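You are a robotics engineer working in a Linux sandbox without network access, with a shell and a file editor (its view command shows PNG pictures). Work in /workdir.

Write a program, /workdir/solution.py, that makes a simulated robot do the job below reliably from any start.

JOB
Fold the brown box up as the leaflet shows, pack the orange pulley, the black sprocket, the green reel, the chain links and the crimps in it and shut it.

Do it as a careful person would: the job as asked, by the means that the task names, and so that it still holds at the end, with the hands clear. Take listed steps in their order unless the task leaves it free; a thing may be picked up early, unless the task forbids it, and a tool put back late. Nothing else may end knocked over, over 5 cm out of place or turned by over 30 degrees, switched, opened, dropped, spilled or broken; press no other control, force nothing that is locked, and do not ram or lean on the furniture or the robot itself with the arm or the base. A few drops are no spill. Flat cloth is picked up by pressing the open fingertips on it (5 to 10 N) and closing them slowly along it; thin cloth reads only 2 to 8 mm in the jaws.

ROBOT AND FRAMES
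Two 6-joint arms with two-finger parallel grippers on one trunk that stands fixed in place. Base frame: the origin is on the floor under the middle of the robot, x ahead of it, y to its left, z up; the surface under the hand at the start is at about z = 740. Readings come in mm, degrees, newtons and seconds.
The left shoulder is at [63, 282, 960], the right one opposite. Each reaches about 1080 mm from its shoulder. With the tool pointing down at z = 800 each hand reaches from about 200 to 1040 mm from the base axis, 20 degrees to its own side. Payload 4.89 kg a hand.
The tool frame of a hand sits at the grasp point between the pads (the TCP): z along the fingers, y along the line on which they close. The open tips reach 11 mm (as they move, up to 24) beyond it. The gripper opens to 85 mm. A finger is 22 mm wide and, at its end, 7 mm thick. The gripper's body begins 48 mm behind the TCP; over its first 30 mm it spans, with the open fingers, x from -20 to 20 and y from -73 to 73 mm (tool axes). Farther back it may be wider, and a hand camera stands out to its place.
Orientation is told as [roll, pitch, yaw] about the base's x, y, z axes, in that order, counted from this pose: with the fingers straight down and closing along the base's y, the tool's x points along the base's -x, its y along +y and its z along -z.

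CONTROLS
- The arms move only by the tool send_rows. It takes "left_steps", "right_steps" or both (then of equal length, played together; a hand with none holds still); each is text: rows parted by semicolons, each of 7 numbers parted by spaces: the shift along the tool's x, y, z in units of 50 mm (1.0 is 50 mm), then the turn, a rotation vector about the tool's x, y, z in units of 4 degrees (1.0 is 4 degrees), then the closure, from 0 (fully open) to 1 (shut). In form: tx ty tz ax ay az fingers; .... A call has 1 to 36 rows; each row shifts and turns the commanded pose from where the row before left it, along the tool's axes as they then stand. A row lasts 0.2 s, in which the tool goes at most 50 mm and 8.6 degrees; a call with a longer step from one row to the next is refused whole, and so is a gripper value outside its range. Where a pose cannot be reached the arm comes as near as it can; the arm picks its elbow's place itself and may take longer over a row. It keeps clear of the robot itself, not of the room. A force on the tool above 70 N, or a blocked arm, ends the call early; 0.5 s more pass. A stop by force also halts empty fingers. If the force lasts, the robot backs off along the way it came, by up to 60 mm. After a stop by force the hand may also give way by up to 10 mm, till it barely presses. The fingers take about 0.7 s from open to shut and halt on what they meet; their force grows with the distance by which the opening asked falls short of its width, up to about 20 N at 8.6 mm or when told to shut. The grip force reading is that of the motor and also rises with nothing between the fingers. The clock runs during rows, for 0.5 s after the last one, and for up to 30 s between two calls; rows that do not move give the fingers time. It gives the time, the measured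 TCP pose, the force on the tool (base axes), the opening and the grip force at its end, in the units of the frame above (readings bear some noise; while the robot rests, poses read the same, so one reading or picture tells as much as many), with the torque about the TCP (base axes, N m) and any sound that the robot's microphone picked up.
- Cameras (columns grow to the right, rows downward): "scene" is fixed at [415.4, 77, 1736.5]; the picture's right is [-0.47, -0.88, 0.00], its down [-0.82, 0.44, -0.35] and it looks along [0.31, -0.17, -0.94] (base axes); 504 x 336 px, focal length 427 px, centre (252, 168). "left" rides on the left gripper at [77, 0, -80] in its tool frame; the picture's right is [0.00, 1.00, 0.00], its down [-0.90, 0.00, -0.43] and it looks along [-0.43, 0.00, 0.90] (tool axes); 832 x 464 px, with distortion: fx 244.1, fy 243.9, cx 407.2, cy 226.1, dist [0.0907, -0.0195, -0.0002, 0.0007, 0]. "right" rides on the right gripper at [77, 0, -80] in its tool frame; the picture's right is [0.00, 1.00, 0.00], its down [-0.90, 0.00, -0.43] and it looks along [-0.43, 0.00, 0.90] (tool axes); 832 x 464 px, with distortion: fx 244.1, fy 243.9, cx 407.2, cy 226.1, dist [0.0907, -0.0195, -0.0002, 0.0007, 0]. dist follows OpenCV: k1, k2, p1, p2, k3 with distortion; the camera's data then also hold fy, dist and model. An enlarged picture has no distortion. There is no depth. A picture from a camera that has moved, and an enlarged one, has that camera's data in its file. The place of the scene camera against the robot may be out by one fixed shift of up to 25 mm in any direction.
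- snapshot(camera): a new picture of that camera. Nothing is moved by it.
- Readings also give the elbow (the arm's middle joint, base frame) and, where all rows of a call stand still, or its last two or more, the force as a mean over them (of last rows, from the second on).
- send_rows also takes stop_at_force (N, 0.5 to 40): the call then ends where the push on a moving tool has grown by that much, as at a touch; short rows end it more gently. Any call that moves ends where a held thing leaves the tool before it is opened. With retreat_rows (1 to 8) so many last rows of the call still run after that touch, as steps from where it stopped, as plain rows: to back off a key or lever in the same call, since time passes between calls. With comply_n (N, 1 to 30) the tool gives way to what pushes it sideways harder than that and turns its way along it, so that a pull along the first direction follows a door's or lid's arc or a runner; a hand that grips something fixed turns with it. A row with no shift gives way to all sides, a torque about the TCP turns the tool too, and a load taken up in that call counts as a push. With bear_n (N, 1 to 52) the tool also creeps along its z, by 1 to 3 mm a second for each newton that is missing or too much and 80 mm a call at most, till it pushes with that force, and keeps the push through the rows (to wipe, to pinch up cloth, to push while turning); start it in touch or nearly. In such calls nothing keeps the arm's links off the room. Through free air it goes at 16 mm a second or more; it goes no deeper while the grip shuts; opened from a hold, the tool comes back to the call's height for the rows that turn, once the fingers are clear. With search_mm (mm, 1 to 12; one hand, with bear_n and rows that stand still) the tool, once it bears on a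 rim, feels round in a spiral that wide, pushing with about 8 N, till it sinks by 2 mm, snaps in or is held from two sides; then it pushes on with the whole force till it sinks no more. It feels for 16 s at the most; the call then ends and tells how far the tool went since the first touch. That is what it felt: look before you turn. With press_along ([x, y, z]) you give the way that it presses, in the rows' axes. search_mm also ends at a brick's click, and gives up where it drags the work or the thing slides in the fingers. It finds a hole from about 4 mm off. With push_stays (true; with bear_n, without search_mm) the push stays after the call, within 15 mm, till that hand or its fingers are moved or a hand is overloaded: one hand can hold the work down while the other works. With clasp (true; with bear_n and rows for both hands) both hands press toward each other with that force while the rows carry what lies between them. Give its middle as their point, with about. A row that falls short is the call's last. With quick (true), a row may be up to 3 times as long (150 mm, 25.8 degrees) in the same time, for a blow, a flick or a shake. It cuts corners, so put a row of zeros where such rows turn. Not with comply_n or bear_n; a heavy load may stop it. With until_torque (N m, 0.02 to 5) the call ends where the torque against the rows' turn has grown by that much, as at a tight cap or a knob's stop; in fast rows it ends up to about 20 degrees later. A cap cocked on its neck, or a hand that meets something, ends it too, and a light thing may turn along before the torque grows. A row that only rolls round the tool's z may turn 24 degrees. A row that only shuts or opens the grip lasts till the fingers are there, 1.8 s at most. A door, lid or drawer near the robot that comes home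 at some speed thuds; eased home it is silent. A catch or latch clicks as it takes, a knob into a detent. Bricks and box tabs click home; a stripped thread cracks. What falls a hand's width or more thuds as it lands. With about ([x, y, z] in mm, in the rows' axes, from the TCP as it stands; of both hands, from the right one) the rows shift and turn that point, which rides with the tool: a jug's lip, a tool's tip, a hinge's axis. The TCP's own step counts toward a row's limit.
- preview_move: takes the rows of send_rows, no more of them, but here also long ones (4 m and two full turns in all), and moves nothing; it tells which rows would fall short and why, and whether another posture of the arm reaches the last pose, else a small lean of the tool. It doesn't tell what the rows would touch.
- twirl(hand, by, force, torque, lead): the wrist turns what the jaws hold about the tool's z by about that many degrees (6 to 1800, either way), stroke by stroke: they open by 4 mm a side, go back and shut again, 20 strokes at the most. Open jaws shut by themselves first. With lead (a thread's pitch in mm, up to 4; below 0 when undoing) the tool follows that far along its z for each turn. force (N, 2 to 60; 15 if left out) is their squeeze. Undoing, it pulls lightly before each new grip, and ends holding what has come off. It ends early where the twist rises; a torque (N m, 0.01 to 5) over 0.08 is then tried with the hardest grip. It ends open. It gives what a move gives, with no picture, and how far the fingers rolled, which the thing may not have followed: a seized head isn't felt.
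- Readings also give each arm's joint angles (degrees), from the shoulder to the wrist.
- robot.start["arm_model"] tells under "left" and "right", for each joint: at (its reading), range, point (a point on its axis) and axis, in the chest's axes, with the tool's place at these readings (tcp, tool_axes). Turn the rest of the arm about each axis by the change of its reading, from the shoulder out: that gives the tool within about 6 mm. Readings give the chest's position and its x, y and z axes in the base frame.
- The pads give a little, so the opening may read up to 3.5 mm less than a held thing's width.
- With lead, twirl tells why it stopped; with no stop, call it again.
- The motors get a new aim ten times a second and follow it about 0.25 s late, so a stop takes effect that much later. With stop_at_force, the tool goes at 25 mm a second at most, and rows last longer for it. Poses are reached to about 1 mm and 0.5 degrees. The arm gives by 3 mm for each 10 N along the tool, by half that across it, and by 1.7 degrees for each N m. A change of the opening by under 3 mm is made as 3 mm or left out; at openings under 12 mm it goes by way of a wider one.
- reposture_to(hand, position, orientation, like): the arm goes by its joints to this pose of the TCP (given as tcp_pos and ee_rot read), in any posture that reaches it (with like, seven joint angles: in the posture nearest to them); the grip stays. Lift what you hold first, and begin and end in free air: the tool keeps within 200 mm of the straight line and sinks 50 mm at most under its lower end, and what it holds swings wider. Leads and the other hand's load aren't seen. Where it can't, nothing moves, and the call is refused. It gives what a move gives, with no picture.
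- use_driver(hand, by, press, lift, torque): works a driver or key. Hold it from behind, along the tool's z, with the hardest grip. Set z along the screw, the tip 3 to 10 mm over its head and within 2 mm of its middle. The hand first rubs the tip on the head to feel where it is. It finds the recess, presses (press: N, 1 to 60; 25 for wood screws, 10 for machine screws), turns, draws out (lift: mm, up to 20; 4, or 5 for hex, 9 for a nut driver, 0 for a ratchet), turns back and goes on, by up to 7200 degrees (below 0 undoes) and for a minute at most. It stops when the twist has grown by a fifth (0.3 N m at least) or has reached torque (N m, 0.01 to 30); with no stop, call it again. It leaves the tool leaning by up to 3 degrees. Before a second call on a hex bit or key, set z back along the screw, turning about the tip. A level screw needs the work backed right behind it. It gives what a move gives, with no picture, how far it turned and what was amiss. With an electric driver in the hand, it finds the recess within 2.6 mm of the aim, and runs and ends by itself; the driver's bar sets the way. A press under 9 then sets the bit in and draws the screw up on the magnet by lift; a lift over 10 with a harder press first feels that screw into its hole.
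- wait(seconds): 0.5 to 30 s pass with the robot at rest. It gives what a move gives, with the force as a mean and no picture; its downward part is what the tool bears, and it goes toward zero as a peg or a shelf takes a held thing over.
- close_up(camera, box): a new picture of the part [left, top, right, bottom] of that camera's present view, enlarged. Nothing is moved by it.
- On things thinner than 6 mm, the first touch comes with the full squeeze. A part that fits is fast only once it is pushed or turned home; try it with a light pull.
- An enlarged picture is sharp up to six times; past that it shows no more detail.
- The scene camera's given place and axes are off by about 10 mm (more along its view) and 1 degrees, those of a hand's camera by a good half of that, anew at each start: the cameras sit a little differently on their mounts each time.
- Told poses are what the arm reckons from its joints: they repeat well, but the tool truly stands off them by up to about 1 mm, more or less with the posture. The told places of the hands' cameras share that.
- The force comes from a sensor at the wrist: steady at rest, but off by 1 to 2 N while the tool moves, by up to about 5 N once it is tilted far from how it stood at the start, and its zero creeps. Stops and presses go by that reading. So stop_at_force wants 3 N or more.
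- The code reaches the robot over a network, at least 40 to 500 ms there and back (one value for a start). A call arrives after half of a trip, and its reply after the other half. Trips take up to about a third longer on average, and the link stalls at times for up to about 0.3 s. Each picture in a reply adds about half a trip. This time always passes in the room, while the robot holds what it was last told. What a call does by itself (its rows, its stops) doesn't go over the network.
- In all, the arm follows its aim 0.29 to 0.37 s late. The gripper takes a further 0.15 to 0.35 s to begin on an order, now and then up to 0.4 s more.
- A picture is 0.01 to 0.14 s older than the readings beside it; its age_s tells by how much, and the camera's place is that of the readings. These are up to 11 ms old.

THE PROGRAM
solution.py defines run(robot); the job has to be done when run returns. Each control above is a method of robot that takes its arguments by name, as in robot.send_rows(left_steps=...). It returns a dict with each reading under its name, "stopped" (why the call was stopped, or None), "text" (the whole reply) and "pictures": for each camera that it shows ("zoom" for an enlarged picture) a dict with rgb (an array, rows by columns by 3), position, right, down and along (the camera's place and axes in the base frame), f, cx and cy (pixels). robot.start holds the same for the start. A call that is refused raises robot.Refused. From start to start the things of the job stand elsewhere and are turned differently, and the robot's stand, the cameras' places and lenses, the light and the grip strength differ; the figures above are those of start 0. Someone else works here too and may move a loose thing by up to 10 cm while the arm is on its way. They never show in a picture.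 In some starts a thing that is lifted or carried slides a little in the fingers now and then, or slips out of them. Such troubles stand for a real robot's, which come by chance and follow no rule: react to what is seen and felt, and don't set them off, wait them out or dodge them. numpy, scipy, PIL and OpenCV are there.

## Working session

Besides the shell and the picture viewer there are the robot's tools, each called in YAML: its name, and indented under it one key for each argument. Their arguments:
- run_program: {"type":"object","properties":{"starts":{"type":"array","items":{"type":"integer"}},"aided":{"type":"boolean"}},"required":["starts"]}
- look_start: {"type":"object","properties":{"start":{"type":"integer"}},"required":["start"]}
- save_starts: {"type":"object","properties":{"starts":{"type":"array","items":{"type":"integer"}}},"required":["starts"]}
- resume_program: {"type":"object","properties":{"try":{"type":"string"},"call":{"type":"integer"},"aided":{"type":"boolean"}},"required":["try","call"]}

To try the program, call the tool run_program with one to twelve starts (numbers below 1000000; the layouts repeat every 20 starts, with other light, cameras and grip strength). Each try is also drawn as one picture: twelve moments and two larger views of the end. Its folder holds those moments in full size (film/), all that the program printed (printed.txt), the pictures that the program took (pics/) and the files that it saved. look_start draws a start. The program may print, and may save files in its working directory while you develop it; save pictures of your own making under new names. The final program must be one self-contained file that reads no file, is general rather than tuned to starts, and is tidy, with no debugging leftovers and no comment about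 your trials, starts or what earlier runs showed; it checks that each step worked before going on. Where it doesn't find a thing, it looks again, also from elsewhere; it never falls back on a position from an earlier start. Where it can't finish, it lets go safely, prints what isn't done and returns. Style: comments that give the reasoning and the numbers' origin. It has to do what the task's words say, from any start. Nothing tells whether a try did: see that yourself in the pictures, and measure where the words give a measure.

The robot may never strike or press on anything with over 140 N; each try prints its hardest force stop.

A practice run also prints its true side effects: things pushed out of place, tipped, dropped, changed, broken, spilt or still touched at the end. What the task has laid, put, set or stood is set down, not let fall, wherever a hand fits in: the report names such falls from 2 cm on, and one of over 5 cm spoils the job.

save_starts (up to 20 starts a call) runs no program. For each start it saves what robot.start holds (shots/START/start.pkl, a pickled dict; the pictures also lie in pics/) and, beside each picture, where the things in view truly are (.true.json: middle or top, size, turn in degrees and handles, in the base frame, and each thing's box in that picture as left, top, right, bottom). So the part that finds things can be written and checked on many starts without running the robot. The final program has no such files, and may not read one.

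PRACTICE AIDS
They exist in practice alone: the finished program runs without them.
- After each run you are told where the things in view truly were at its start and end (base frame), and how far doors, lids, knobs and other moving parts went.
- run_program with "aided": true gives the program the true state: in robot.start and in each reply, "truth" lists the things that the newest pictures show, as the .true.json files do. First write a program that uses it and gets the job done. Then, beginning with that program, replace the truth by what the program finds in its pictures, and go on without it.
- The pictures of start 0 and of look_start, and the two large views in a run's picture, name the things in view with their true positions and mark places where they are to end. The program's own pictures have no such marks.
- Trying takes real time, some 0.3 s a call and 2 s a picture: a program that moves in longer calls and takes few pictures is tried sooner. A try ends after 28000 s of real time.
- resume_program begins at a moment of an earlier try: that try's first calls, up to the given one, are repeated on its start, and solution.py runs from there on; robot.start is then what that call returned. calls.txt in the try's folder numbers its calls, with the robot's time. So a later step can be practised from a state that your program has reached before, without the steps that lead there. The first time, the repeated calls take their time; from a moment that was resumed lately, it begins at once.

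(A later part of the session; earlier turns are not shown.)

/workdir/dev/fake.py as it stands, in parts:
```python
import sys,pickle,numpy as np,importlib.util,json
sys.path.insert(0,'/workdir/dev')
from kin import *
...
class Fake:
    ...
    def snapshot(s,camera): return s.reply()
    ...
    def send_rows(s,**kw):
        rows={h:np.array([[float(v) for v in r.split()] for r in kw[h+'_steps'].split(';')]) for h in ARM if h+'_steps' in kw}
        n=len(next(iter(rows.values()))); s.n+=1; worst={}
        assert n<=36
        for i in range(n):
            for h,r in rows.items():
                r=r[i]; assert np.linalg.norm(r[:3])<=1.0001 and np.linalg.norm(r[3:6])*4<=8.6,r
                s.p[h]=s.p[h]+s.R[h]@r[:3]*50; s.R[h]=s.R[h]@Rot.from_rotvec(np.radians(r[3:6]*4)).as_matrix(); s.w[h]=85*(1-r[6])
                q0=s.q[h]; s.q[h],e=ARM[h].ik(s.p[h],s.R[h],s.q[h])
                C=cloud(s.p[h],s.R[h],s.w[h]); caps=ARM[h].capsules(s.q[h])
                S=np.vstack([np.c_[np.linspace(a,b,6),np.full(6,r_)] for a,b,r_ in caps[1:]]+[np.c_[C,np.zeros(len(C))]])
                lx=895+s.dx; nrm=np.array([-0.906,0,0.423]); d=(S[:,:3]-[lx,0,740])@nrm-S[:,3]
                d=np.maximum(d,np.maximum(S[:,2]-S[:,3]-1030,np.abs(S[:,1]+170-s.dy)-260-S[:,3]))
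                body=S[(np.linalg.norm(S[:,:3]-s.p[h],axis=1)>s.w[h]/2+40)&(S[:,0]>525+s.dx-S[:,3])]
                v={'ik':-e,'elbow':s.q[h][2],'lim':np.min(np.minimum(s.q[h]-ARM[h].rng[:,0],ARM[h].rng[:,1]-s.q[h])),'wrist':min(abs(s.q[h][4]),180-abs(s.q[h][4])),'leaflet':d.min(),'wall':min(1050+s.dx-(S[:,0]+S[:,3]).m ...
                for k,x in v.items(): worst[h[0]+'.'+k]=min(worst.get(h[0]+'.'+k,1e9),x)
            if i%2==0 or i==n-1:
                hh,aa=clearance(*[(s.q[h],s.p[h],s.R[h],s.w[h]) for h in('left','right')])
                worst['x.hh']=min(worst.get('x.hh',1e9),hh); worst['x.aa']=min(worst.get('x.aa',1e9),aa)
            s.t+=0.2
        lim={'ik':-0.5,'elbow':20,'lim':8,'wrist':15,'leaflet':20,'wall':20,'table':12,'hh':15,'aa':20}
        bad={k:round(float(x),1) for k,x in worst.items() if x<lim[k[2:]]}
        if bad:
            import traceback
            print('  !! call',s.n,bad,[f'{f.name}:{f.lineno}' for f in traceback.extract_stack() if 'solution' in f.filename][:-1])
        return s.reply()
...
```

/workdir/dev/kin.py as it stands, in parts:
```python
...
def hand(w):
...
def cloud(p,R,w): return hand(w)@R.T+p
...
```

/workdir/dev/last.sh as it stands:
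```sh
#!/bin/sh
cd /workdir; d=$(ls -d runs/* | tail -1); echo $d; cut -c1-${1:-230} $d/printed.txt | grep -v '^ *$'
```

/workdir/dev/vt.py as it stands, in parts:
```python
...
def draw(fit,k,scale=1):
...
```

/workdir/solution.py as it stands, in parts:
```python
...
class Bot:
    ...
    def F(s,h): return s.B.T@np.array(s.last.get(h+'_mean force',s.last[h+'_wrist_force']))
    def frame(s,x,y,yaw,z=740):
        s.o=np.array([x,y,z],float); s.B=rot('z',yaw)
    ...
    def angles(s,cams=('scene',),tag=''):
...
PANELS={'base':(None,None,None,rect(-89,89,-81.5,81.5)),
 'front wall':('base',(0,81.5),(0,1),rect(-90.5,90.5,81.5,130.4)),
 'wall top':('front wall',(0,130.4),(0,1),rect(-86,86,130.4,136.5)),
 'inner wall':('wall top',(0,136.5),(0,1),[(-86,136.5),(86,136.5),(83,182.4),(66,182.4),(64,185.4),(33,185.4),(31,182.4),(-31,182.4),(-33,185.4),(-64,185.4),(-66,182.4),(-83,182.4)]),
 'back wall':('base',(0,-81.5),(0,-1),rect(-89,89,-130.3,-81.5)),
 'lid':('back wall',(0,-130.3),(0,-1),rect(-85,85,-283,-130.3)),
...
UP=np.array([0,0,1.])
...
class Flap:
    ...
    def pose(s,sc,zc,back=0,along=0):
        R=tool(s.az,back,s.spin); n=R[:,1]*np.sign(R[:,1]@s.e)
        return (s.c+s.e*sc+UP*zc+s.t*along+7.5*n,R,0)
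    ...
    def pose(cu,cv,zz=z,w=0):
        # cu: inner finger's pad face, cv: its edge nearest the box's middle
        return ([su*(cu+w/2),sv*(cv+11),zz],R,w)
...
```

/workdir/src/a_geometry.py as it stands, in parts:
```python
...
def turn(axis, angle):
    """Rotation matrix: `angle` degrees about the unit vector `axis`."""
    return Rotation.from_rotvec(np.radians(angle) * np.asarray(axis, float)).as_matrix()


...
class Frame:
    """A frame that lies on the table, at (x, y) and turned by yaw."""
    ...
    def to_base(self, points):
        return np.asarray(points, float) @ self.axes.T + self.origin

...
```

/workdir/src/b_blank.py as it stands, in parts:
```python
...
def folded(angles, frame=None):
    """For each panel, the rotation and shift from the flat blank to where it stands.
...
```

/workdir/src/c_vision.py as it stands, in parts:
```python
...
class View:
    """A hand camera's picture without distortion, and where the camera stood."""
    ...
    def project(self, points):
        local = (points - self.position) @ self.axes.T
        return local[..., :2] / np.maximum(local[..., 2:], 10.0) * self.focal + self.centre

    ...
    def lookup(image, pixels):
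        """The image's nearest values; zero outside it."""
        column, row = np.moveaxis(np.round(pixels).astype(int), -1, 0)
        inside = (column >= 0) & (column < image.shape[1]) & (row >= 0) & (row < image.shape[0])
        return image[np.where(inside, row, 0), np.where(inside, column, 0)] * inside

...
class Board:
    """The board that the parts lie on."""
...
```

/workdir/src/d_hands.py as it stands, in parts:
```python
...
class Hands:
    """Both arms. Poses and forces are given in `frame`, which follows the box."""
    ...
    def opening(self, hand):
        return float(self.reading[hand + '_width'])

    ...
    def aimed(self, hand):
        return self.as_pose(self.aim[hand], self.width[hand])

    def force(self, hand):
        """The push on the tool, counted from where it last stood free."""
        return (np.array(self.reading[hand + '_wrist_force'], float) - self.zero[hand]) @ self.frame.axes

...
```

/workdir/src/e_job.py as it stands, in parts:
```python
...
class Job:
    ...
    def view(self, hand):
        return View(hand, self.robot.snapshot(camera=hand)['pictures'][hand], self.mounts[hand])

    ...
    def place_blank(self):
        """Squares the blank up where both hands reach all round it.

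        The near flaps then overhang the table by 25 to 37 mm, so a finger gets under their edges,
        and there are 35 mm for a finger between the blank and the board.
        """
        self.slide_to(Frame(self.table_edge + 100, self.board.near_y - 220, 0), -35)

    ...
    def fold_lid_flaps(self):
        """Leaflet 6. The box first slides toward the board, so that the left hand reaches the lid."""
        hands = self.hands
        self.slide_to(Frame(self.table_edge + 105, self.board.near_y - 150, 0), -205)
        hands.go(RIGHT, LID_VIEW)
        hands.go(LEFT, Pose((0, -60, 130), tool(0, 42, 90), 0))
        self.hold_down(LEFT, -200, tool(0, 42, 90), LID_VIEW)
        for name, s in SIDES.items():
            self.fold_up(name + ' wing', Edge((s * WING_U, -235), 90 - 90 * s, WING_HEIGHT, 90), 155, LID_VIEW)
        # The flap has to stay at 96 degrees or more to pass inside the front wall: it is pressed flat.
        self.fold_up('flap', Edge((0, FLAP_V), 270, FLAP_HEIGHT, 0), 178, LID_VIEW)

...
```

```bash
cd /workdir; python3 - <<'E'
s=open('src/e_job.py').read()
s=s.replace("self.table_edge + 100, self.board.near_y - 220","self.table_edge + 95, self.board.near_y - 220")
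s=s.replace("self.table_edge + 105, self.board.near_y - 150","self.table_edge + 100, self.board.near_y - 150")
open('src/e_job.py','w').write(s)
E
cat > src/g_run.py <<'E'


def run(robot):
    job = Job(robot)
    steps = job.steps()
    try:
        while steps:
            steps[0]()
            steps.pop(0)
    except (Stuck, robot.Refused) as trouble:
        print('Stopped: %s. Not done: %s.' % (trouble, ', '.join(s.__name__.replace('_', ' ') for s in steps)))
    else:
        print('The box is folded, packed and shut.')
E
cat > dev/dbg.py <<'E'


# ======================= DEBUG (dev only)
import pickle as _pk, time as _time, traceback as _tb
np.set_printoptions(precision=1,suppress=True,linewidth=250)
TN={'front wall':'front wall','wall top':'ridge','inner wall':'inner wall','back wall':'back wall','lid':'lid','lid flap':'flap'}
for _a,_b in (('left','far'),('right','near')):
    for _c,_d in (('side','side'),('front ear','front ear'),('back ear','back ear'),('lid wing','wing')): TN[_a+' '+_c]=_b+' '+_d
def _ab(n): return ''.join(w[0] for w in n.split()) if ' ' in n else n
def true_pose(truths):
    T={t['name']:t for t in truths}; ang={TN[k[10:]]:t['now'] for k,t in T.items() if 'now' in t and k[10:] in TN}
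    M={'':(0,0),' left side':(89,0),' right side':(-89,0),' back wall':(0,-81.5),' front wall':(0,81.5)}
    if abs(ang.get('back wall',9))<1: M[' lid']=(0,-130.3)
    if abs(ang.get('back wall',9))<1 and abs(ang.get('lid',9))<1: M.update({' lid flap':(0,-283)})
    A=[];B=[]
    for k,m in M.items():
        t=T.get('brown box'+k)
        if t: A.append(m); B.append(t.get('pivot',t['centre'])[:2])
    if len(A)<2: return None,ang
    A=np.array(A,float);B=np.array(B); a=A-A.mean(0); c=B-B.mean(0)
    yaw=np.degrees(np.arctan2((a[:,0]*c[:,1]-a[:,1]*c[:,0]).sum(),(a*c).sum()))
    o=B.mean(0)-turn(UP,yaw)[:2,:2]@A.mean(0); return np.r_[o,yaw],ang
class Proxy:
    def __init__(s,r): s.r=r; s.start=r.start; s.Refused=r.Refused; s.n=CALL0; s.t=0; s.truth=r.start.get('truth',[]); s.log=[]; s.trace=open('trace.txt','w'); s.job=None; s.seen={}
    def __getattr__(s,k):
        f=getattr(s.r,k)
        def g(**kw):
            r=f(**kw); s.n+=1; s.t=r.get('time',s.t)
            where=' '.join('%s:%d'%(f.name,f.lineno) for f in _tb.extract_stack() if 'solution' in f.filename and f.name not in('g','run','call','_run','w','move'))
            if k in('snapshot','close_up'): s.truth=r.get('truth',[]); s.pic=r['pictures']
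            else:
                h='left' if 'left_steps' in kw else 'right' if 'right_steps' in kw else None
                H=s.job.hands; old=H.reading; H.reading=r
                txt=' '.join('%s tip %s aim %s F %s w %.1f g %.0f'%(x[0],H.pose(x).tip,H.aimed(x).tip,H.force(x),H.opening(x),r[x+'_grasp_force']) for x in([h] if h else (LEFT,RIGHT))); H.reading=old
                ex=[l[:90] for l in r['text'].split('\n') if l and not l.startswith(('time','left_','right_','chest','left joints','right joints','stops so','truth'))]
                s.trace.write('%d t%.0f %s | %s %s\n'%(s.n,s.t,where,txt,ex or '')); s.trace.flush()
                for l in ex:
                    if 'as much as was asked' not in l and 'changed by as' not in l: print('   >',s.n,where.split()[-2:],l)
            return r
        return g
def _state(job):
    d=dict(vars(job)); d.pop('robot'); h=d.pop('hands'); d['_h']={k:v for k,v in vars(h).items() if k not in('robot','reading')}
    def enc(v):
        if isinstance(v,Frame): return 'Frame(*%r)'%[float(x) for x in v.pose]
        if isinstance(v,Board): return 'Board(%s)'%enc(v.frame)
        if isinstance(v,np.ndarray): return 'np.array(%r)'%v.tolist()
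        if isinstance(v,dict): return '{'+','.join('%r:%s'%(k,enc(x)) for k,x in v.items())+'}'
        if isinstance(v,tuple): return '('+''.join(enc(x)+',' for x in v)+')'
        if isinstance(v,list): return '['+''.join(enc(x)+',' for x in v)+']'
        if isinstance(v,np.generic): return repr(v.item())
        if hasattr(v,'__dict__'): return '_mk(%s,%s)'%(type(v).__name__,enc(vars(v)))
        return repr(v)
    return enc(d)
def _mk(c,d): o=c.__new__(c); o.__dict__.update(d); return o
def report(job,tag):
    P=job.robot; tp,ta=true_pose(P.truth)
    ch={n:a for n,a in ta.items() if abs(P.seen.get(n,0)-a)>=1.5 or abs(job.angles.get(n,0)-a)>6}; P.seen.update(ch)
    print('  %d %s'%(P.n,tag),job.hands.frame.pose,'' if tp is None else 'err %s'%(job.hands.frame.pose-tp),' '.join('%s %.0f/%.0f'%(_ab(n),job.angles.get(n,0),a) for n,a in ch.items()) if ta else ' '.join('%s %.0f'%(_ab(n),job.angles[n]) for n in job.doubts))
_locate=Job.locate
def locate(self,hand,*a,**k):
    P=self.robot; pre=dict(frame=self.hands.frame.pose.copy(),angles=dict(self.angles),doubts=dict(self.doubts),mounts=dict(self.mounts))
    fit=_locate(self,hand,*a,**k)
    report(self,'%s %s%s'%(hand[0],fit.tallies[0],'' if fit.sound() else ' UNSOUND %s'%fit.sigma[:3]))
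    P.log.append(dict(n=P.n,hand=hand,pic=P.pic[hand],truth=P.truth,**pre)); return fit
Job.locate=locate
_steps=Job.steps
def steps(self):
    P=self.robot; P.job=self; out=[]; todo=_steps(self); names=[s.__name__ for s in todo]
    if STATE:
        d=eval(STATE); vars(self.hands).update(d.pop('_h')); vars(self).update(d)
    todo=todo[names.index(FIRST or names[0]):names.index(LAST or names[-1])+1]
    for s in todo:
        def w(s=s):
            open('state_%s.txt'%s.__name__,'w').write('%d\n%s'%(P.n,_state(self)))
            print('== %s call %d t %.0f'%(s.__name__,P.n,P.t)); s()
        w.__name__=s.__name__; out.append(w)
    nxt=names.index(todo[-1].__name__)+1
    if nxt<len(names):
        def end(): open('state_%s.txt'%names[nxt],'w').write('%d\n%s'%(P.n,_state(self))); print('== next %s call %d'%(names[nxt],P.n))
        out.append(end)
    return out
Job.steps=steps
_run=run
def run(robot):
    P=Proxy(robot); t0=_time.process_time()
    try: _run(P)
    except Exception: print(_tb.format_exc()[-1500:])
    if P.truth:
        P.snapshot(camera='scene'); report(P.job,'end')
    print('calls',P.n,'t',P.t,'cpu %.0f'%(_time.process_time()-t0)); _pk.dump(P.log,open('log.pkl','wb')); print(' '*1500)
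E
cat > dev/build.py <<'E'
"""build.py [final] | [from=RUN:step] [last=step] [extra=file]"""
import sys,glob
a=dict(x.split('=') if '=' in x else (x,1) for x in sys.argv[1:])
s=''.join(open(f).read() for f in sorted(glob.glob('/workdir/src/*.py')))
if 'final' not in a:
    call,state,first=0,None,None
    if 'from' in a:
        r,first=a['from'].split(':'); d=glob.glob('/workdir/runs/%s*'%r); assert len(d)==1,d
        call,state=open('%s/state_%s.txt'%(d[0],first)).read().split('\n',1); print('resume',d[0].split('/')[-1],'call',call)
    if 'extra' in a: s+='\n'+open(a['extra']).read()
    s+='\nCALL0=%s; STATE=%r; FIRST=%r; LAST=%r\n'%(call,state,first,a.get('last'))+open('/workdir/dev/dbg.py').read()
open(a.get('out','/workdir/solution.py'),'w').write(s); compile(s,'s','exec')
E
cat > dev/dry.py <<'E'
"dry run: reach, hand-hand, hand-box clearance on free moves"
import sys,glob,traceback; sys.path.insert(0,'/workdir/dev')
import fake,kin
from scipy.spatial import cKDTree
src=''.join(open(f).read() for f in sorted(glob.glob('/workdir/src/*.py'))); open('/tmp/solution_dry.py','w').write(src)
exec(compile(src,'/tmp/solution_dry.py','exec'))
n=int(sys.argv[1]); F=fake.Fake(n); 
class OK:
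    def sound(s): return True
Job.view=lambda s,h:None
Job.locate=lambda s,h,*a,**k:OK()
def sb(v,*a): return Frame(*F.box)
search_box=sb
class Fit:
    def __init__(s,v,f,a,d,m=None): s.frame=f; s.mounts=m; s.angles=a
    def sound(s): return True
map_table=lambda v,f:(531+F.dx,Board(Frame(750+F.dx,130+F.dy,0)))
class Big(np.ndarray):
    def __matmul__(s,o): return 99.
    def __getitem__(s,i): return Big1(99.)
class Big1(float):
    def __mul__(s,o): return 99.
Hands.force=lambda s,h:np.zeros(3).view(Big)
_bear=Hands.bear
def bear(s,h,f): _bear(s,h,f); s.clicks+=2
Hands.bear=bear
def surf(ang,frame):
    out=[];nm=[]; pl=folded(ang,frame)
    for n,P in PANELS.items():
        p=P.outline; g=np.mgrid[p[:,0].min():p[:,0].max()+1:4,p[:,1].min():p[:,1].max()+1:4].reshape(2,-1).T
        g=g[[cv2.pointPolygonTest(p.astype(np.float32),tuple(map(float,x)),True)>-0.5 for x in g]]
        R,t=pl[n]; out.append(np.c_[g,np.full(len(g),1.5)]@R.T+t); nm+=[n]*len(g)
    b=job.board
    if b: g=b.frame.to_base(np.mgrid[-125:126:10,-75:76:10,28:29].reshape(3,-1).T); out.append(g); nm+=['board']*len(g)
    return cKDTree(np.vstack(out)),nm
_go=Hands.go; _c={}
def go(s,hand,*path,**o):
    key=repr((job.angles,s.frame.pose))
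    if key not in _c: _c[key]=surf(job.angles,s.frame)
    T,nm=_c[key]; rows=s.steps(hand,path,12,4); D=[]
    for p,R,w in rows: d,i=T.query(kin.cloud(p,R,w)[::2],distance_upper_bound=30); k=d.argmin(); D.append((d[k],nm[i[k]] if np.isfinite(d[k]) else ''))
    if D and min(D)[0]<10: k=D.index(min(D)); print('  ~~ box %.1f %s row %d/%d'%(*min(D),k+1,len(D)),[f'{f.name}:{f.lineno}' for f in traceback.extract_stack() if 'solution' in f.filename])
    return _go(s,hand,*path,**o)
Hands.go=go
job=Job(F)
if len(sys.argv)>2: exec(open(sys.argv[2]).read())
for s in job.steps(): print(s.__name__,F.n,int(F.t)); s()
E
python3 dev/dry.py 2 2>&1 | cut -c1-200
```

```text
survey 0 0
place_blank 12 24
fold_sides 18 36
fold_back_ears 42 94
fold_front_ears 54 119
raise_front_wall 75 160
  ~~ box 8.2 board row 9/9 ['raise_front_wall:853', 'lift_edge:739', 'feel_table:728']
  ~~ box 6.0 inner wall row 6/6 ['raise_front_wall:854']
roll_front_wall 85 184
  ~~ box 9.8 far front ear row 1/6 ['roll_front_wall:896', 'let_up:566', 'shift:550']
fold_lid_flaps 97 210
raise_back_wall 135 304
  ~~ box 0.3 flap row 21/24 ['raise_back_wall:963']
shut_lid 155 355
  ~~ box 9.4 ridge row 1/2 ['shut_lid:980', 'let_up:566', 'shift:550']
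```

```bash
cd /workdir; sed -n 963p /tmp/solution_dry.py; grep -n "wing" runs/030_start2/solution.py | tail -20; sed -n '/^def run/,$p' runs/030_start2/solution.py | cut -c1-220
```

```text
        hands.go(RIGHT, *[self.behind_lid(*a) for a in ((65, 15), (50, 5), (35, 0))], self.behind_lid(35, 0, 25), step=15)
100:    PANELS[_n+' lid wing']=('lid',(85*_s,0),(_s,0),_m([(85,-276),(125,-261),(125,-180),(117,-165),(108,-152),(101,-144),(93,-138.8),(85,-137.3)]))
def run(robot):
    b=Bot(robot); locate(b,('scene','right','left')); h='right'
    p=b.tip('left')[0]
    b.move(left=[(p+[0,25,25],)]*2,step=10); b.cmd['left']=b.tcp('left'); b.show('off'); b.angles(('scene','left'))
    b.move(left=([0,76,62],),step=10); b.show('in')
    for t in ((90,66),(90,72),(90,76),(90,80)):
        b.move(right=push(*t),step=4); print(t,b.F(h),b.F('left')); b.angles(('scene','left'))
    b.move(left=([0,110,85],),step=10); b.angles(('scene','left'))
    for t in ((90,84),(90,87),(90,90),(90,92)):
        b.move(right=push(*t),step=4); print(t,b.F(h),b.F('left')); b.angles(('scene','left'))
    for t in ((90,88),(90,84),(90,78)):
        b.move(right=push(*t),step=4); print(t,b.F(h),b.F('left')); b.angles(('scene','left'))
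    print(' '*1500)
```

```bash
cd /workdir; python3 dev/build.py
```

```text
(no output)
```

run_program:
  starts: [2]
  aided: true

```text
start 2: the program ran to its end; ended at 172 s after 72 calls; force stops 0; side effects: spares box is still touched; picture: runs/035_start2/film.png
truly, at the start (base frame, mm): brown box middle [828.0, -193.0, 741.0], turned -176.0 degrees; orange pulley middle [765.0, 170.0, 758.0], turned -90.0 degrees; brown box inside top [828.0, -194.0, 743.0], turned -176.0 degrees; black sprocket middle [805.0, 90.0, 758.0], turned -90.0 degrees; green reel middle [850.0, 170.0, 759.0], turned -90.0 degrees; chain links middle [895.0, 90.0, 759.0], turned -90.0 degrees; crimps middle [940.0, 170.0, 759.0], turned -90.0 degrees; brown box right back ear middle [723.0, -306.0, 741.0], turned to 0.0 degrees (shut 90.0, open 0.0); brown box right side middle [715.0, -201.0, 741.0], turned to 0.0 degrees (shut 90.0, open 0.0); brown box right lid wing middle [742.0, -409.0, 741.0], turned to 0.0 degrees (shut 90.0, open 0.0); brown box right front ear middle [707.0, -94.0, 741.0], turned to -0.0 degrees (shut 90.0, open 0.0); brown box back wall middle [836.0, -298.0, 741.0], turned to -0.0 degrees (shut 90.0, open 0.0); brown box lid middle [844.0, -398.0, 741.0], turned to 0.0 degrees (shut 90.0, open 0.0); brown box front wall middle [820.0, -87.0, 741.0], turned to -0.0 degrees (shut 90.0, open 0.0); brown box wall top middle [817.0, -60.0, 741.0], turned to -0.0 degrees (shut 90.0, open 0.0); brown box inner wall middle [815.0, -33.0, 741.0], turned to 0.0 degrees (shut 90.0, open 0.0)
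truly, at the end (base frame, mm): brown box middle [732.0, -171.0, 741.0], turned -178.0 degrees; brown box inside top [732.0, -172.0, 743.0], turned -178.0 degrees; black sprocket middle [805.0, 90.0, 758.0], turned -90.0 degrees; chain links middle [895.0, 90.0, 759.0], turned -90.0 degrees; brown box front wall middle [729.0, -65.0, 742.0], turned to 0.0 degrees (shut 90.0, open 0.0); brown box wall top middle [728.0, -38.0, 742.0], turned to -0.0 degrees (shut 90.0, open 0.0); brown box right side middle [640.0, -173.0, 765.0], turned to 82.5 degrees (shut 90.0, open 0.0); brown box left side middle [824.0, -168.0, 765.0], turned to 82.5 degrees (shut 90.0, open 0.0); brown box right front ear middle [637.0, -66.0, 765.0], turned to -0.7 degrees (shut 90.0, open 0.0); brown box left front ear middle [822.0, -61.0, 765.0], turned to -0.9 degrees (shut 90.0, open 0.0); brown box inner wall middle [728.0, -11.0, 742.0], turned to -0.0 degrees (shut 90.0, open 0.0); brown box back wall middle [735.0, -276.0, 741.0], turned to 0.0 degrees (shut 90.0, open 0.0); brown box right back ear middle [643.0, -278.0, 765.0], turned to -0.7 degrees (shut 90.0, open 0.0); brown box left back ear middle [828.0, -273.0, 765.0], turned to -0.9 degrees (shut 90.0, open 0.0); brown box lid middle [738.0, -377.0, 741.0], turned to -0.0 degrees (shut 90.0, open 0.0); brown box right lid wing middle [635.0, -383.0, 742.0], turned to 0.0 degrees (shut 90.0, open 0.0)
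truly, parts that move: brown box right back ear turns from 90 (shut) to 0 (open) degrees: 0 at the start, -10.4 to 0 on the way, -0.7 at the end; brown box right side turns from 90 (shut) to 0 (open) degrees: 0 at the start, 0 to 139.5 on the way, 82.5 at the end; brown box right lid wing turns from 90 (shut) to 0 (open) degrees: 0 at the start, 0 to 0 on the way, 0 at the end; brown box right front ear turns from 90 (shut) to 0 (open) degrees: -0 at the start, -10.5 to 0.1 on the way, -0.7 at the end; brown box back wall turns from 90 (shut) to 0 (open) degrees: -0 at the start, -0 to -0 on the way, 0 at the end; brown box lid turns from 90 (shut) to 0 (open) degrees: 0 at the start, 0 to 0 on the way, -0 at the end; brown box front wall turns from 90 (shut) to 0 (open) degrees: -0 at the start, -0 to 0.1 on the way, 0 at the end; brown box wall top turns from 90 (shut) to 0 (open) degrees: -0 at the start, -0 to -0 on the way, -0 at the end

== place_blank call 21 t 42
  23 r (254, 0) [ 827.7 -192.4    4.6] err [-0.1  0.3  0. ] 
  29 r (163, 0) [ 737.  -173.4    2.5] err [-0.2  0.4 -0. ] 
  35 r (172, 0) [ 728.7 -170.1    1.4] err [-0.3  0.1  0. ] 
== fold_sides call 35 t 76
  40 r (69, 0) [ 729.  -169.5    1.1] err [-0.   0.7 -0.3] 
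  45 r (69, 0) [ 729.4 -170.     1.1] err [-0.6  0.6 -0.4] 
  55 r (72, 0) [ 732.3 -169.8    1.6] err [-0.1  0.8 -0.1] ns 81/82
  65 r (61, 0) UNSOUND [1.4 0.8 0.4] [ 732.3 -169.8    1.6] err [0.3 0.8 0.1] fs 83/82
  67 r (92, 0) UNSOUND [1.  0.5 0.3] [ 732.3 -169.8    1.6] err [0.3 0.8 0.1] 
  69 r (100, 0) UNSOUND [1.2 0.6 0.3] [ 732.3 -169.8    1.6] err [0.3 0.8 0.1] 
  71 r (89, 0) UNSOUND [1.  0.5 0.3] [ 732.3 -169.8    1.6] err [0.3 0.8 0.1] 
Stopped: the box cannot be made out. Not done: fold sides, fold back ears, fold front ears, raise front wall, roll front wall, fold lid flaps, raise back wall, shut lid.
  72 end [ 732.3 -169.8    1.6] err [ 0.2  0.7 -0. ] 
calls 72 t 171.0 cpu 4
```

```bash
cd /workdir; dev/last.sh 200
```

```text
runs/035_start2
== survey call 0 t 0
== place_blank call 21 t 42
  23 r (254, 0) [ 827.7 -192.4    4.6] err [-0.1  0.3  0. ] 
  29 r (163, 0) [ 737.  -173.4    2.5] err [-0.2  0.4 -0. ] 
  35 r (172, 0) [ 728.7 -170.1    1.4] err [-0.3  0.1  0. ] 
== fold_sides call 35 t 76
  40 r (69, 0) [ 729.  -169.5    1.1] err [-0.   0.7 -0.3] 
  45 r (69, 0) [ 729.4 -170.     1.1] err [-0.6  0.6 -0.4] 
  55 r (72, 0) [ 732.3 -169.8    1.6] err [-0.1  0.8 -0.1] ns 81/82
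  65 r (61, 0) UNSOUND [1.4 0.8 0.4] [ 732.3 -169.8    1.6] err [0.3 0.8 0.1] fs 83/82
  67 r (92, 0) UNSOUND [1.  0.5 0.3] [ 732.3 -169.8    1.6] err [0.3 0.8 0.1] 
  69 r (100, 0) UNSOUND [1.2 0.6 0.3] [ 732.3 -169.8    1.6] err [0.3 0.8 0.1] 
  71 r (89, 0) UNSOUND [1.  0.5 0.3] [ 732.3 -169.8    1.6] err [0.3 0.8 0.1] 
Stopped: the box cannot be made out. Not done: fold sides, fold back ears, fold front ears, raise front wall, roll front wall, fold lid flaps, raise back wall, shut lid.
  72 end [ 732.3 -169.8    1.6] err [ 0.2  0.7 -0. ] 
calls 72 t 171.0 cpu 4
```

```bash
cd /workdir; cat > dev/show.py <<'E'
"show.py run n1 n2 ... : refit and draw"
exec(open('/workdir/dev/vt.py').read())
d=glob.glob('/workdir/runs/%s*'%sys.argv[1])[0]; L=pickle.load(open(d+'/log.pkl','rb')); ims=[]
for l in L:
    if 'frame' in l and str(l['n']) in sys.argv[2:]:
        v=View(l['hand'],l['pic'],l['mounts'][l['hand']]); f=Fit([v],Frame(*l['frame']),l['angles'],l['doubts'])
        tp,ta=true_pose(l['truth']); print(l['n'],f.tallies,f.frame.pose-(tp if tp is not None else 0),f.sigma,{k:(round(f.angles[k]),ta.get(k)) for k in l['doubts']}); ims.append(draw(f,0))
if len(ims)%2: ims.append(ims[0]*0)
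cv2.imwrite('/workdir/pics/m.png',np.vstack([np.hstack(ims[i:i+2]) for i in range(0,len(ims),2)]))
E
python3 dev/show.py 035 45 65 67 71; cut -c1-210 runs/035_start2/trace.txt | sed -n 12,50p
```

```text
45 [(69, 0)] [-0.55  0.61 -0.41] [0.46 0.88 0.17] {}
65 [(61, 0)] [-0.67  0.31 -0.05] [1.4  0.75 0.36 8.89 1.64] {'near side': (82, 82.5), 'far side': (82, 82.5)}
67 [(92, 0)] [-0.96  0.07  0.04] [1.   0.49 0.25 7.71 1.36] {'near side': (81, 82.5), 'far side': (82, 82.5)}
71 [(89, 0)] [-0.71  0.04  0.02] [1.01 0.49 0.25 8.68 1.37] {'near side': (82, 82.5), 'far side': (82, 82.5)}
21 t42 survey:664 park:675 go:544 | l tip [-120.   259.2  219.1] aim [-120.  260.  220.] F [ 1.   0.7 -0.9] w 85.3 g 0 
22 t45 place_blank:787 slide_to:683 look:622 go:544 | r tip [ -9.8 -35.6 200.4] aim [-10. -35. 200.] F [-0.2  0.2 -0.2] w 85.3 g 0 
24 t48 place_blank:787 slide_to:687 go:544 | r tip [  0.2 -35.   69.9] aim [  0. -35.  70.] F [-0.3 -0.4  0.2] w 85.3 g 0 
25 t52 place_blank:787 slide_to:688 | r tip [  0.5 -35.    6.6] aim [  0. -35.   6.] F [ 0.2 -0.2  0.1] w 85.3 g 0 
26 t57 place_blank:787 slide_to:694 | r tip [-99.6  -3.1   2.2] aim [-102.2   -2.4    6. ] F [ 5.4 -1.5 10.7] w 86.3 g 2 
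27 t60 place_blank:787 slide_to:698 let_up:566 shift:550 go:544 | r tip [  0.2 -35.   61.6] aim [  2.6 -35.5  66.6] F [ 0.2  0.3 -1. ] w 85.3 g 0 
28 t62 place_blank:787 slide_to:683 look:622 go:544 | r tip [ -9.5 -35.2 200. ] aim [-10. -35. 200.] F [-0.8 -0.6  0.2] w 85.3 g 0 
30 t64 place_blank:787 slide_to:687 go:544 | r tip [  0.4 -35.2  69.5] aim [  0. -35.  70.] F [0.2 0.9 1.3] w 85.3 g 0 
31 t68 place_blank:787 slide_to:688 | r tip [ -0.1 -35.    6.4] aim [  0. -35.   6.] F [ 0.9 -0.9  0. ] w 85.3 g 0 
32 t71 place_blank:787 slide_to:694 | r tip [-10.1 -30.    2.2] aim [-12.3 -29.    6. ] F [ 4.1 -1.8  9. ] w 85.7 g 1 
33 t74 place_blank:787 slide_to:698 let_up:566 shift:550 go:544 | r tip [  0.2 -35.3  62.8] aim [  2.2 -35.9  66.9] F [ 0.3 -0.8 -0.8] w 85.3 g 0 
34 t76 place_blank:787 slide_to:683 look:622 go:544 | r tip [-10.2 -35.9 199.8] aim [-10. -35. 200.] F [-0.3  0.4  0.2] w 85.3 g 0 
36 t80 fold_sides:791 go:544 | r tip [   0.4 -119.1  160.4] aim [   0. -120.  160.] F [0.4 0.4 0.8] w 0.0 g 28 
37 t83 fold_sides:792 go:544 | l tip [ -0.4  81.1 119.7] aim [  0.  80. 120.] F [-1.5 -0.9  1.2] w 0.0 g 31 
38 t85 fold_sides:793 hold_down:709 go:544 | l tip [ 0.5 21.2 77.3] aim [-0.  22.  77.5] F [-0.4  0.1  0.3] w 0.0 g 31 
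39 t86 fold_sides:793 hold_down:710 look:622 go:544 | r tip [  -0.2 -120.6  159.3] aim [   0. -120.  160.] F [ 0.2 -1.  -0.1] w 0.0 g 28 
41 t89 fold_sides:793 hold_down:711 go:544 | l tip [ 0.3 22.  77.2] aim [ 0.  22.  77.5] F [ 0.3 -0.3 -0.6] w 0.0 g 31 
42 t92 fold_sides:793 hold_down:712 | l tip [-0.2 22.1  9.6] aim [ 0.  22.   9.5] F [0.4 0.7 0.8] w 0.0 g 31 
43 t96 fold_sides:793 hold_down:713 bear:557 | l tip [ 0.1 21.8  4.2] aim [ 0.  22.   9.5] F [-12.2   4.   46.5] w 0.0 g 30 
44 t98 fold_sides:793 hold_down:714 look:622 go:544 | r tip [   0.2 -119.7  160.7] aim [   0. -120.  160.] F [-0.1  0.4 -0.4] w 0.0 g 28 
46 t102 fold_sides:795 fold_up:770 go:544 | r tip [-153.6  -20.8   89.7] aim [-153.5  -20.    90. ] F [ 0.7 -0.3  0.4] w 0.0 g 29 
47 t104 fold_sides:795 fold_up:771 crease:757 lift_edge:739 feel_table:728 go:544 | r tip [-153.4  -19.4    6. ] aim [-153.5  -20.     6. ] F [-0.4  0.2 -0.5] w 0.0 g 28 
48 t106 fold_sides:795 fold_up:771 crease:757 lift_edge:739 feel_table:729 | r tip [-153.7  -20.4   -2.2] aim [-153.5  -20.    -3. ] F [-0.4  0.5  0.7] w 0.0 g 28 
49 t108 fold_sides:795 fold_up:771 crease:757 lift_edge:741 | r tip [-140.1  -20.4   -2.6] aim [-135.5  -20.    -2.2] F [-12.9  -1.7   1.9] w 0.0 g 28 
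50 t113 fold_sides:795 fold_up:771 crease:757 lift_edge:743 | r tip [-127.3  -20.5   28.7] aim [-122.3  -20.    28.1] F [-15.   -1.3   6.5] w 0.0 g 28 
51 t116 fold_sides:795 fold_up:771 crease:762 | r tip [-64.4 -19.9  25.8] aim [-64.3 -20.   21.8] F [-4.3  0.1  8.9] w 0.0 g 28 
52 t125 fold_sides:795 fold_up:771 crease:763 wait:472 | l tip [ 2.  22.4  4.1] aim [-0.4 22.3  4.2] F [-4.   2.3 44.8] w 0.0 g 30 r tip [-63.6 -20.2  25.1] aim [-64.3 -20.   21.8] F [-2.5  0.2  7.4] w 0.0 g 28
53 t128 fold_sides:795 fold_up:771 crease:765 go:544 | r tip [-96.3 -20.5  87.8] aim [-96.5 -20.   88. ] F [-0.7 -0.1 -0.8] w 0.0 g 28 
54 t131 fold_sides:795 fold_up:774 look:622 go:544 | r tip [  -0.2 -120.2  159. ] aim [   0. -120.  160.] F [-0.7  0.5  0.6] w 0.0 g 28 
56 t134 fold_sides:795 fold_up:770 go:544 | r tip [153.7 -18.7  91.1] aim [153.5 -20.   90. ] F [ 0.7 -0.1  0.4] w 0.0 g 28 
57 t136 fold_sides:795 fold_up:771 crease:757 lift_edge:739 feel_table:728 go:544 | r tip [153.6 -20.6   6.1] aim [153.5 -20.    6. ] F [0.6 0.6 0.1] w 0.0 g 28 
58 t138 fold_sides:795 fold_up:771 crease:757 lift_edge:739 feel_table:729 | r tip [154.  -20.2  -0.6] aim [153.5 -20.   -3. ] F [-0.4 -0.9  0.7] w 0.0 g 28 ['stopped in row 5 (right hand): the force on the too
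59 t140 fold_sides:795 fold_up:771 crease:757 lift_edge:741 | r tip [140.5 -20.4   1.6] aim [134.5 -20.   -0.6] F [18.4 -0.   0.2] w 0.0 g 27 
60 t145 fold_sides:795 fold_up:771 crease:757 lift_edge:743 | r tip [125.4 -21.1  34.6] aim [121.6 -20.   29.7] F [11.2 -2.1  5.1] w 0.0 g 28 
61 t149 fold_sides:795 fold_up:771 crease:762 | r tip [ 65.3 -19.6  27.2] aim [ 64.3 -20.   21.8] F [ 2.  -2.   9.6] w 0.0 g 28 
62 t158 fold_sides:795 fold_up:771 crease:763 wait:472 | l tip [-0.9 22.1  4.1] aim [-3.  22.2  4.2] F [-3.  -0.2 46.2] w 0.0 g 30 r tip [ 64.7 -19.6  26.1] aim [ 64.3 -20.   21.8] F [ 1.9 -1.7  8.4] w 0.0 g 29
63 t161 fold_sides:795 fold_up:771 crease:765 go:544 | r tip [ 96.1 -19.7  87.6] aim [ 96.5 -20.   88. ] F [-0.2 -0.4  0.1] w 0.0 g 28 
64 t163 fold_sides:795 fold_up:774 look:622 go:544 | r tip [  -0.6 -120.8  159.7] aim [   0. -120.  160.] F [ 0.2 -0.8  0.1] w 0.0 g 28 
66 t166 fold_sides:795 fold_up:774 look:626 shift:550 go:544 | r tip [  -0.9 -121.   219.6] aim [  -0.6 -120.8  219.7] F [-0.3  1.  -0.7] w 0.0 g 28 
```

View /workdir/pics/m.png

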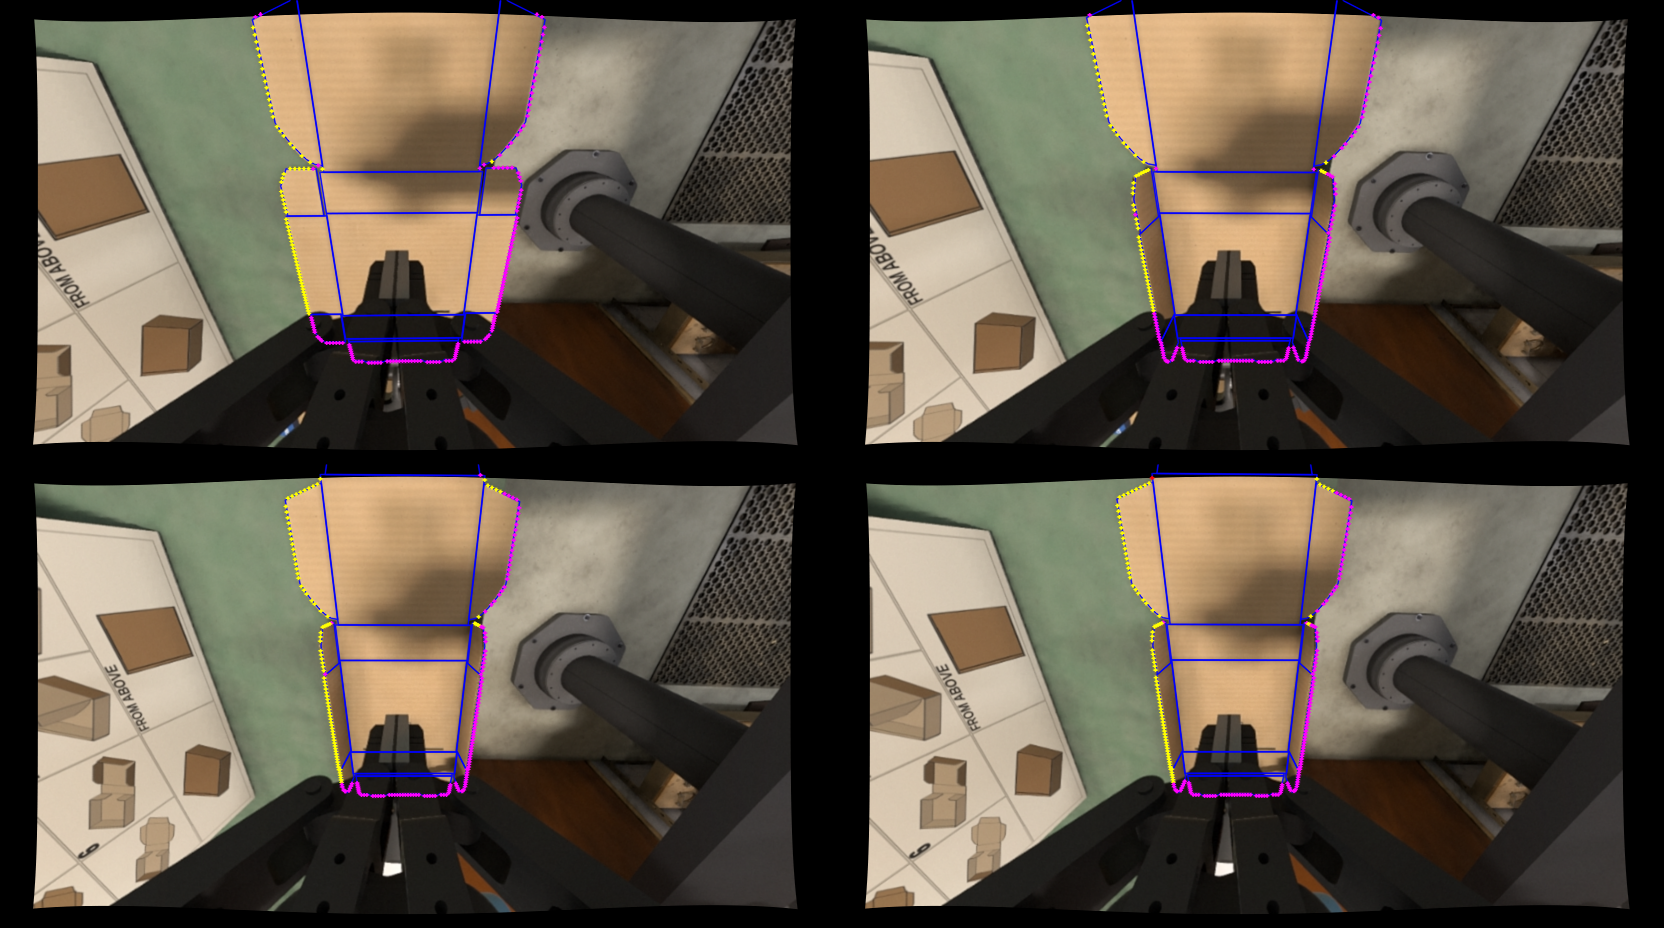

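```bash
cd /workdir; cat > dev/t2.py <<'E'
exec(open('/workdir/dev/vt.py').read())
import json
def stats(v,pts):
    px=v.project(pts); ok=(v.lookup(v.light,px)>35)&((pts-v.position)@v.axes[2]>50)
    if ok.sum()<10: return 'none'.ljust(38)
    r=v.lookup(v.red,px)[ok]; y=v.lookup(v.yellow,px)[ok]-v.ty; l=v.lookup(v.light,px)[ok]
    return 'r %5.2f %5.2f y %5.2f %5.2f l%4.0f |'%(*np.percentile(r,[10,90]),*np.percentile(y,[10,90]),np.median(l))
G=lambda a,b,z:np.mgrid[a[0]:a[1]:4,b[0]:b[1]:4,z:z+1].reshape(3,-1).T.astype(float)
for n in (102,107,110,113,114,120):
    L=pickle.load(open(f'/workdir/runs/034_start{n}/log.pkl','rb'))
    tp,_=true_pose([t for l in L for t in l['truth']]); fr=Frame(*tp)
    for k in (3,4,7):
        l=L[k]; v=View(l['hand'],l['pic'],np.zeros(6)); v.ty=np.median(v.yellow[v.table&(v.light>60)])
        print(n,k,'tab %.2f %.2f'%(v.table_red,v.ty),'card',stats(v,fr.to_base(G((-80,80),(-200,80),3))),'floor',stats(v,G((150,380),(-500,0),0)))
E
python3 dev/t2.py
```

```text
102 3 tab -0.15 0.15 card r  0.25  0.31 y  0.09  0.14 l 241 | floor r -0.03  0.01 y -0.01  0.01 l 127 |
102 4 tab -0.14 0.15 card r  0.25  0.31 y  0.09  0.14 l 225 | floor r -0.01  0.13 y -0.01  0.02 l 174 |
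102 7 tab -0.10 0.16 card r  0.23  0.26 y  0.08  0.10 l 257 | floor r  0.04  0.15 y -0.06 -0.02 l 203 |
107 3 tab -0.10 0.18 card r  0.25  0.32 y  0.09  0.14 l 242 | floor r -0.01  0.32 y  0.01  0.15 l 109 |
107 4 tab -0.09 0.18 card r  0.26  0.32 y  0.09  0.15 l 211 | floor r  0.01  0.32 y  0.00  0.15 l 181 |
107 7 tab -0.11 0.18 card r  0.19  0.23 y  0.09  0.10 l 258 | floor r -0.01  0.03 y -0.02  0.01 l 170 |
110 3 tab -0.08 0.16 card r  0.28  0.32 y  0.09  0.13 l 254 | floor r  0.15  0.33 y -0.07  0.13 l 141 |
110 4 tab -0.07 0.16 card r  0.29  0.32 y  0.09  0.14 l 193 | floor r  0.00  0.32 y -0.01  0.13 l 148 |
110 7 tab -0.13 0.19 card r  0.28  0.30 y  0.09  0.11 l 249 | floor r -0.02  0.21 y -0.01  0.06 l 158 |
113 3 tab -0.12 0.25 card r  0.29  0.32 y  0.08  0.13 l 233 | floor r -0.02  0.32 y -0.01  0.13 l 107 |
113 4 tab -0.11 0.25 card r  0.25  0.31 y  0.08  0.13 l 239 | floor r  0.02  0.31 y  0.01  0.12 l 251 |
113 7 tab -0.11 0.25 card r  0.28  0.30 y  0.08  0.10 l 224 | floor r -0.00  0.16 y -0.08  0.00 l 142 |
114 3 tab -0.14 0.21 card r  0.31  0.33 y  0.10  0.13 l 197 | floor r  0.02  0.34 y -0.08  0.14 l 100 |
114 4 tab -0.13 0.21 card r  0.30  0.33 y  0.10  0.14 l 166 | floor r  0.01  0.33 y  0.01  0.14 l 140 |
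114 7 tab -0.15 0.21 card r  0.31  0.32 y  0.10  0.12 l 196 | floor r -0.01  0.30 y -0.01  0.09 l 120 |
120 3 tab -0.17 0.12 card r  0.26  0.31 y  0.09  0.14 l 231 | floor r -0.02  0.32 y -0.01  0.14 l 118 |
120 4 tab -0.17 0.12 card r  0.27  0.31 y  0.10  0.15 l 192 | floor r -0.00  0.31 y -0.01  0.14 l 154 |
120 7 tab -0.16 0.14 card r  0.20  0.24 y  0.09  0.11 l 259 | floor r -0.00  0.02 y -0.02  0.00 l 182 |
```

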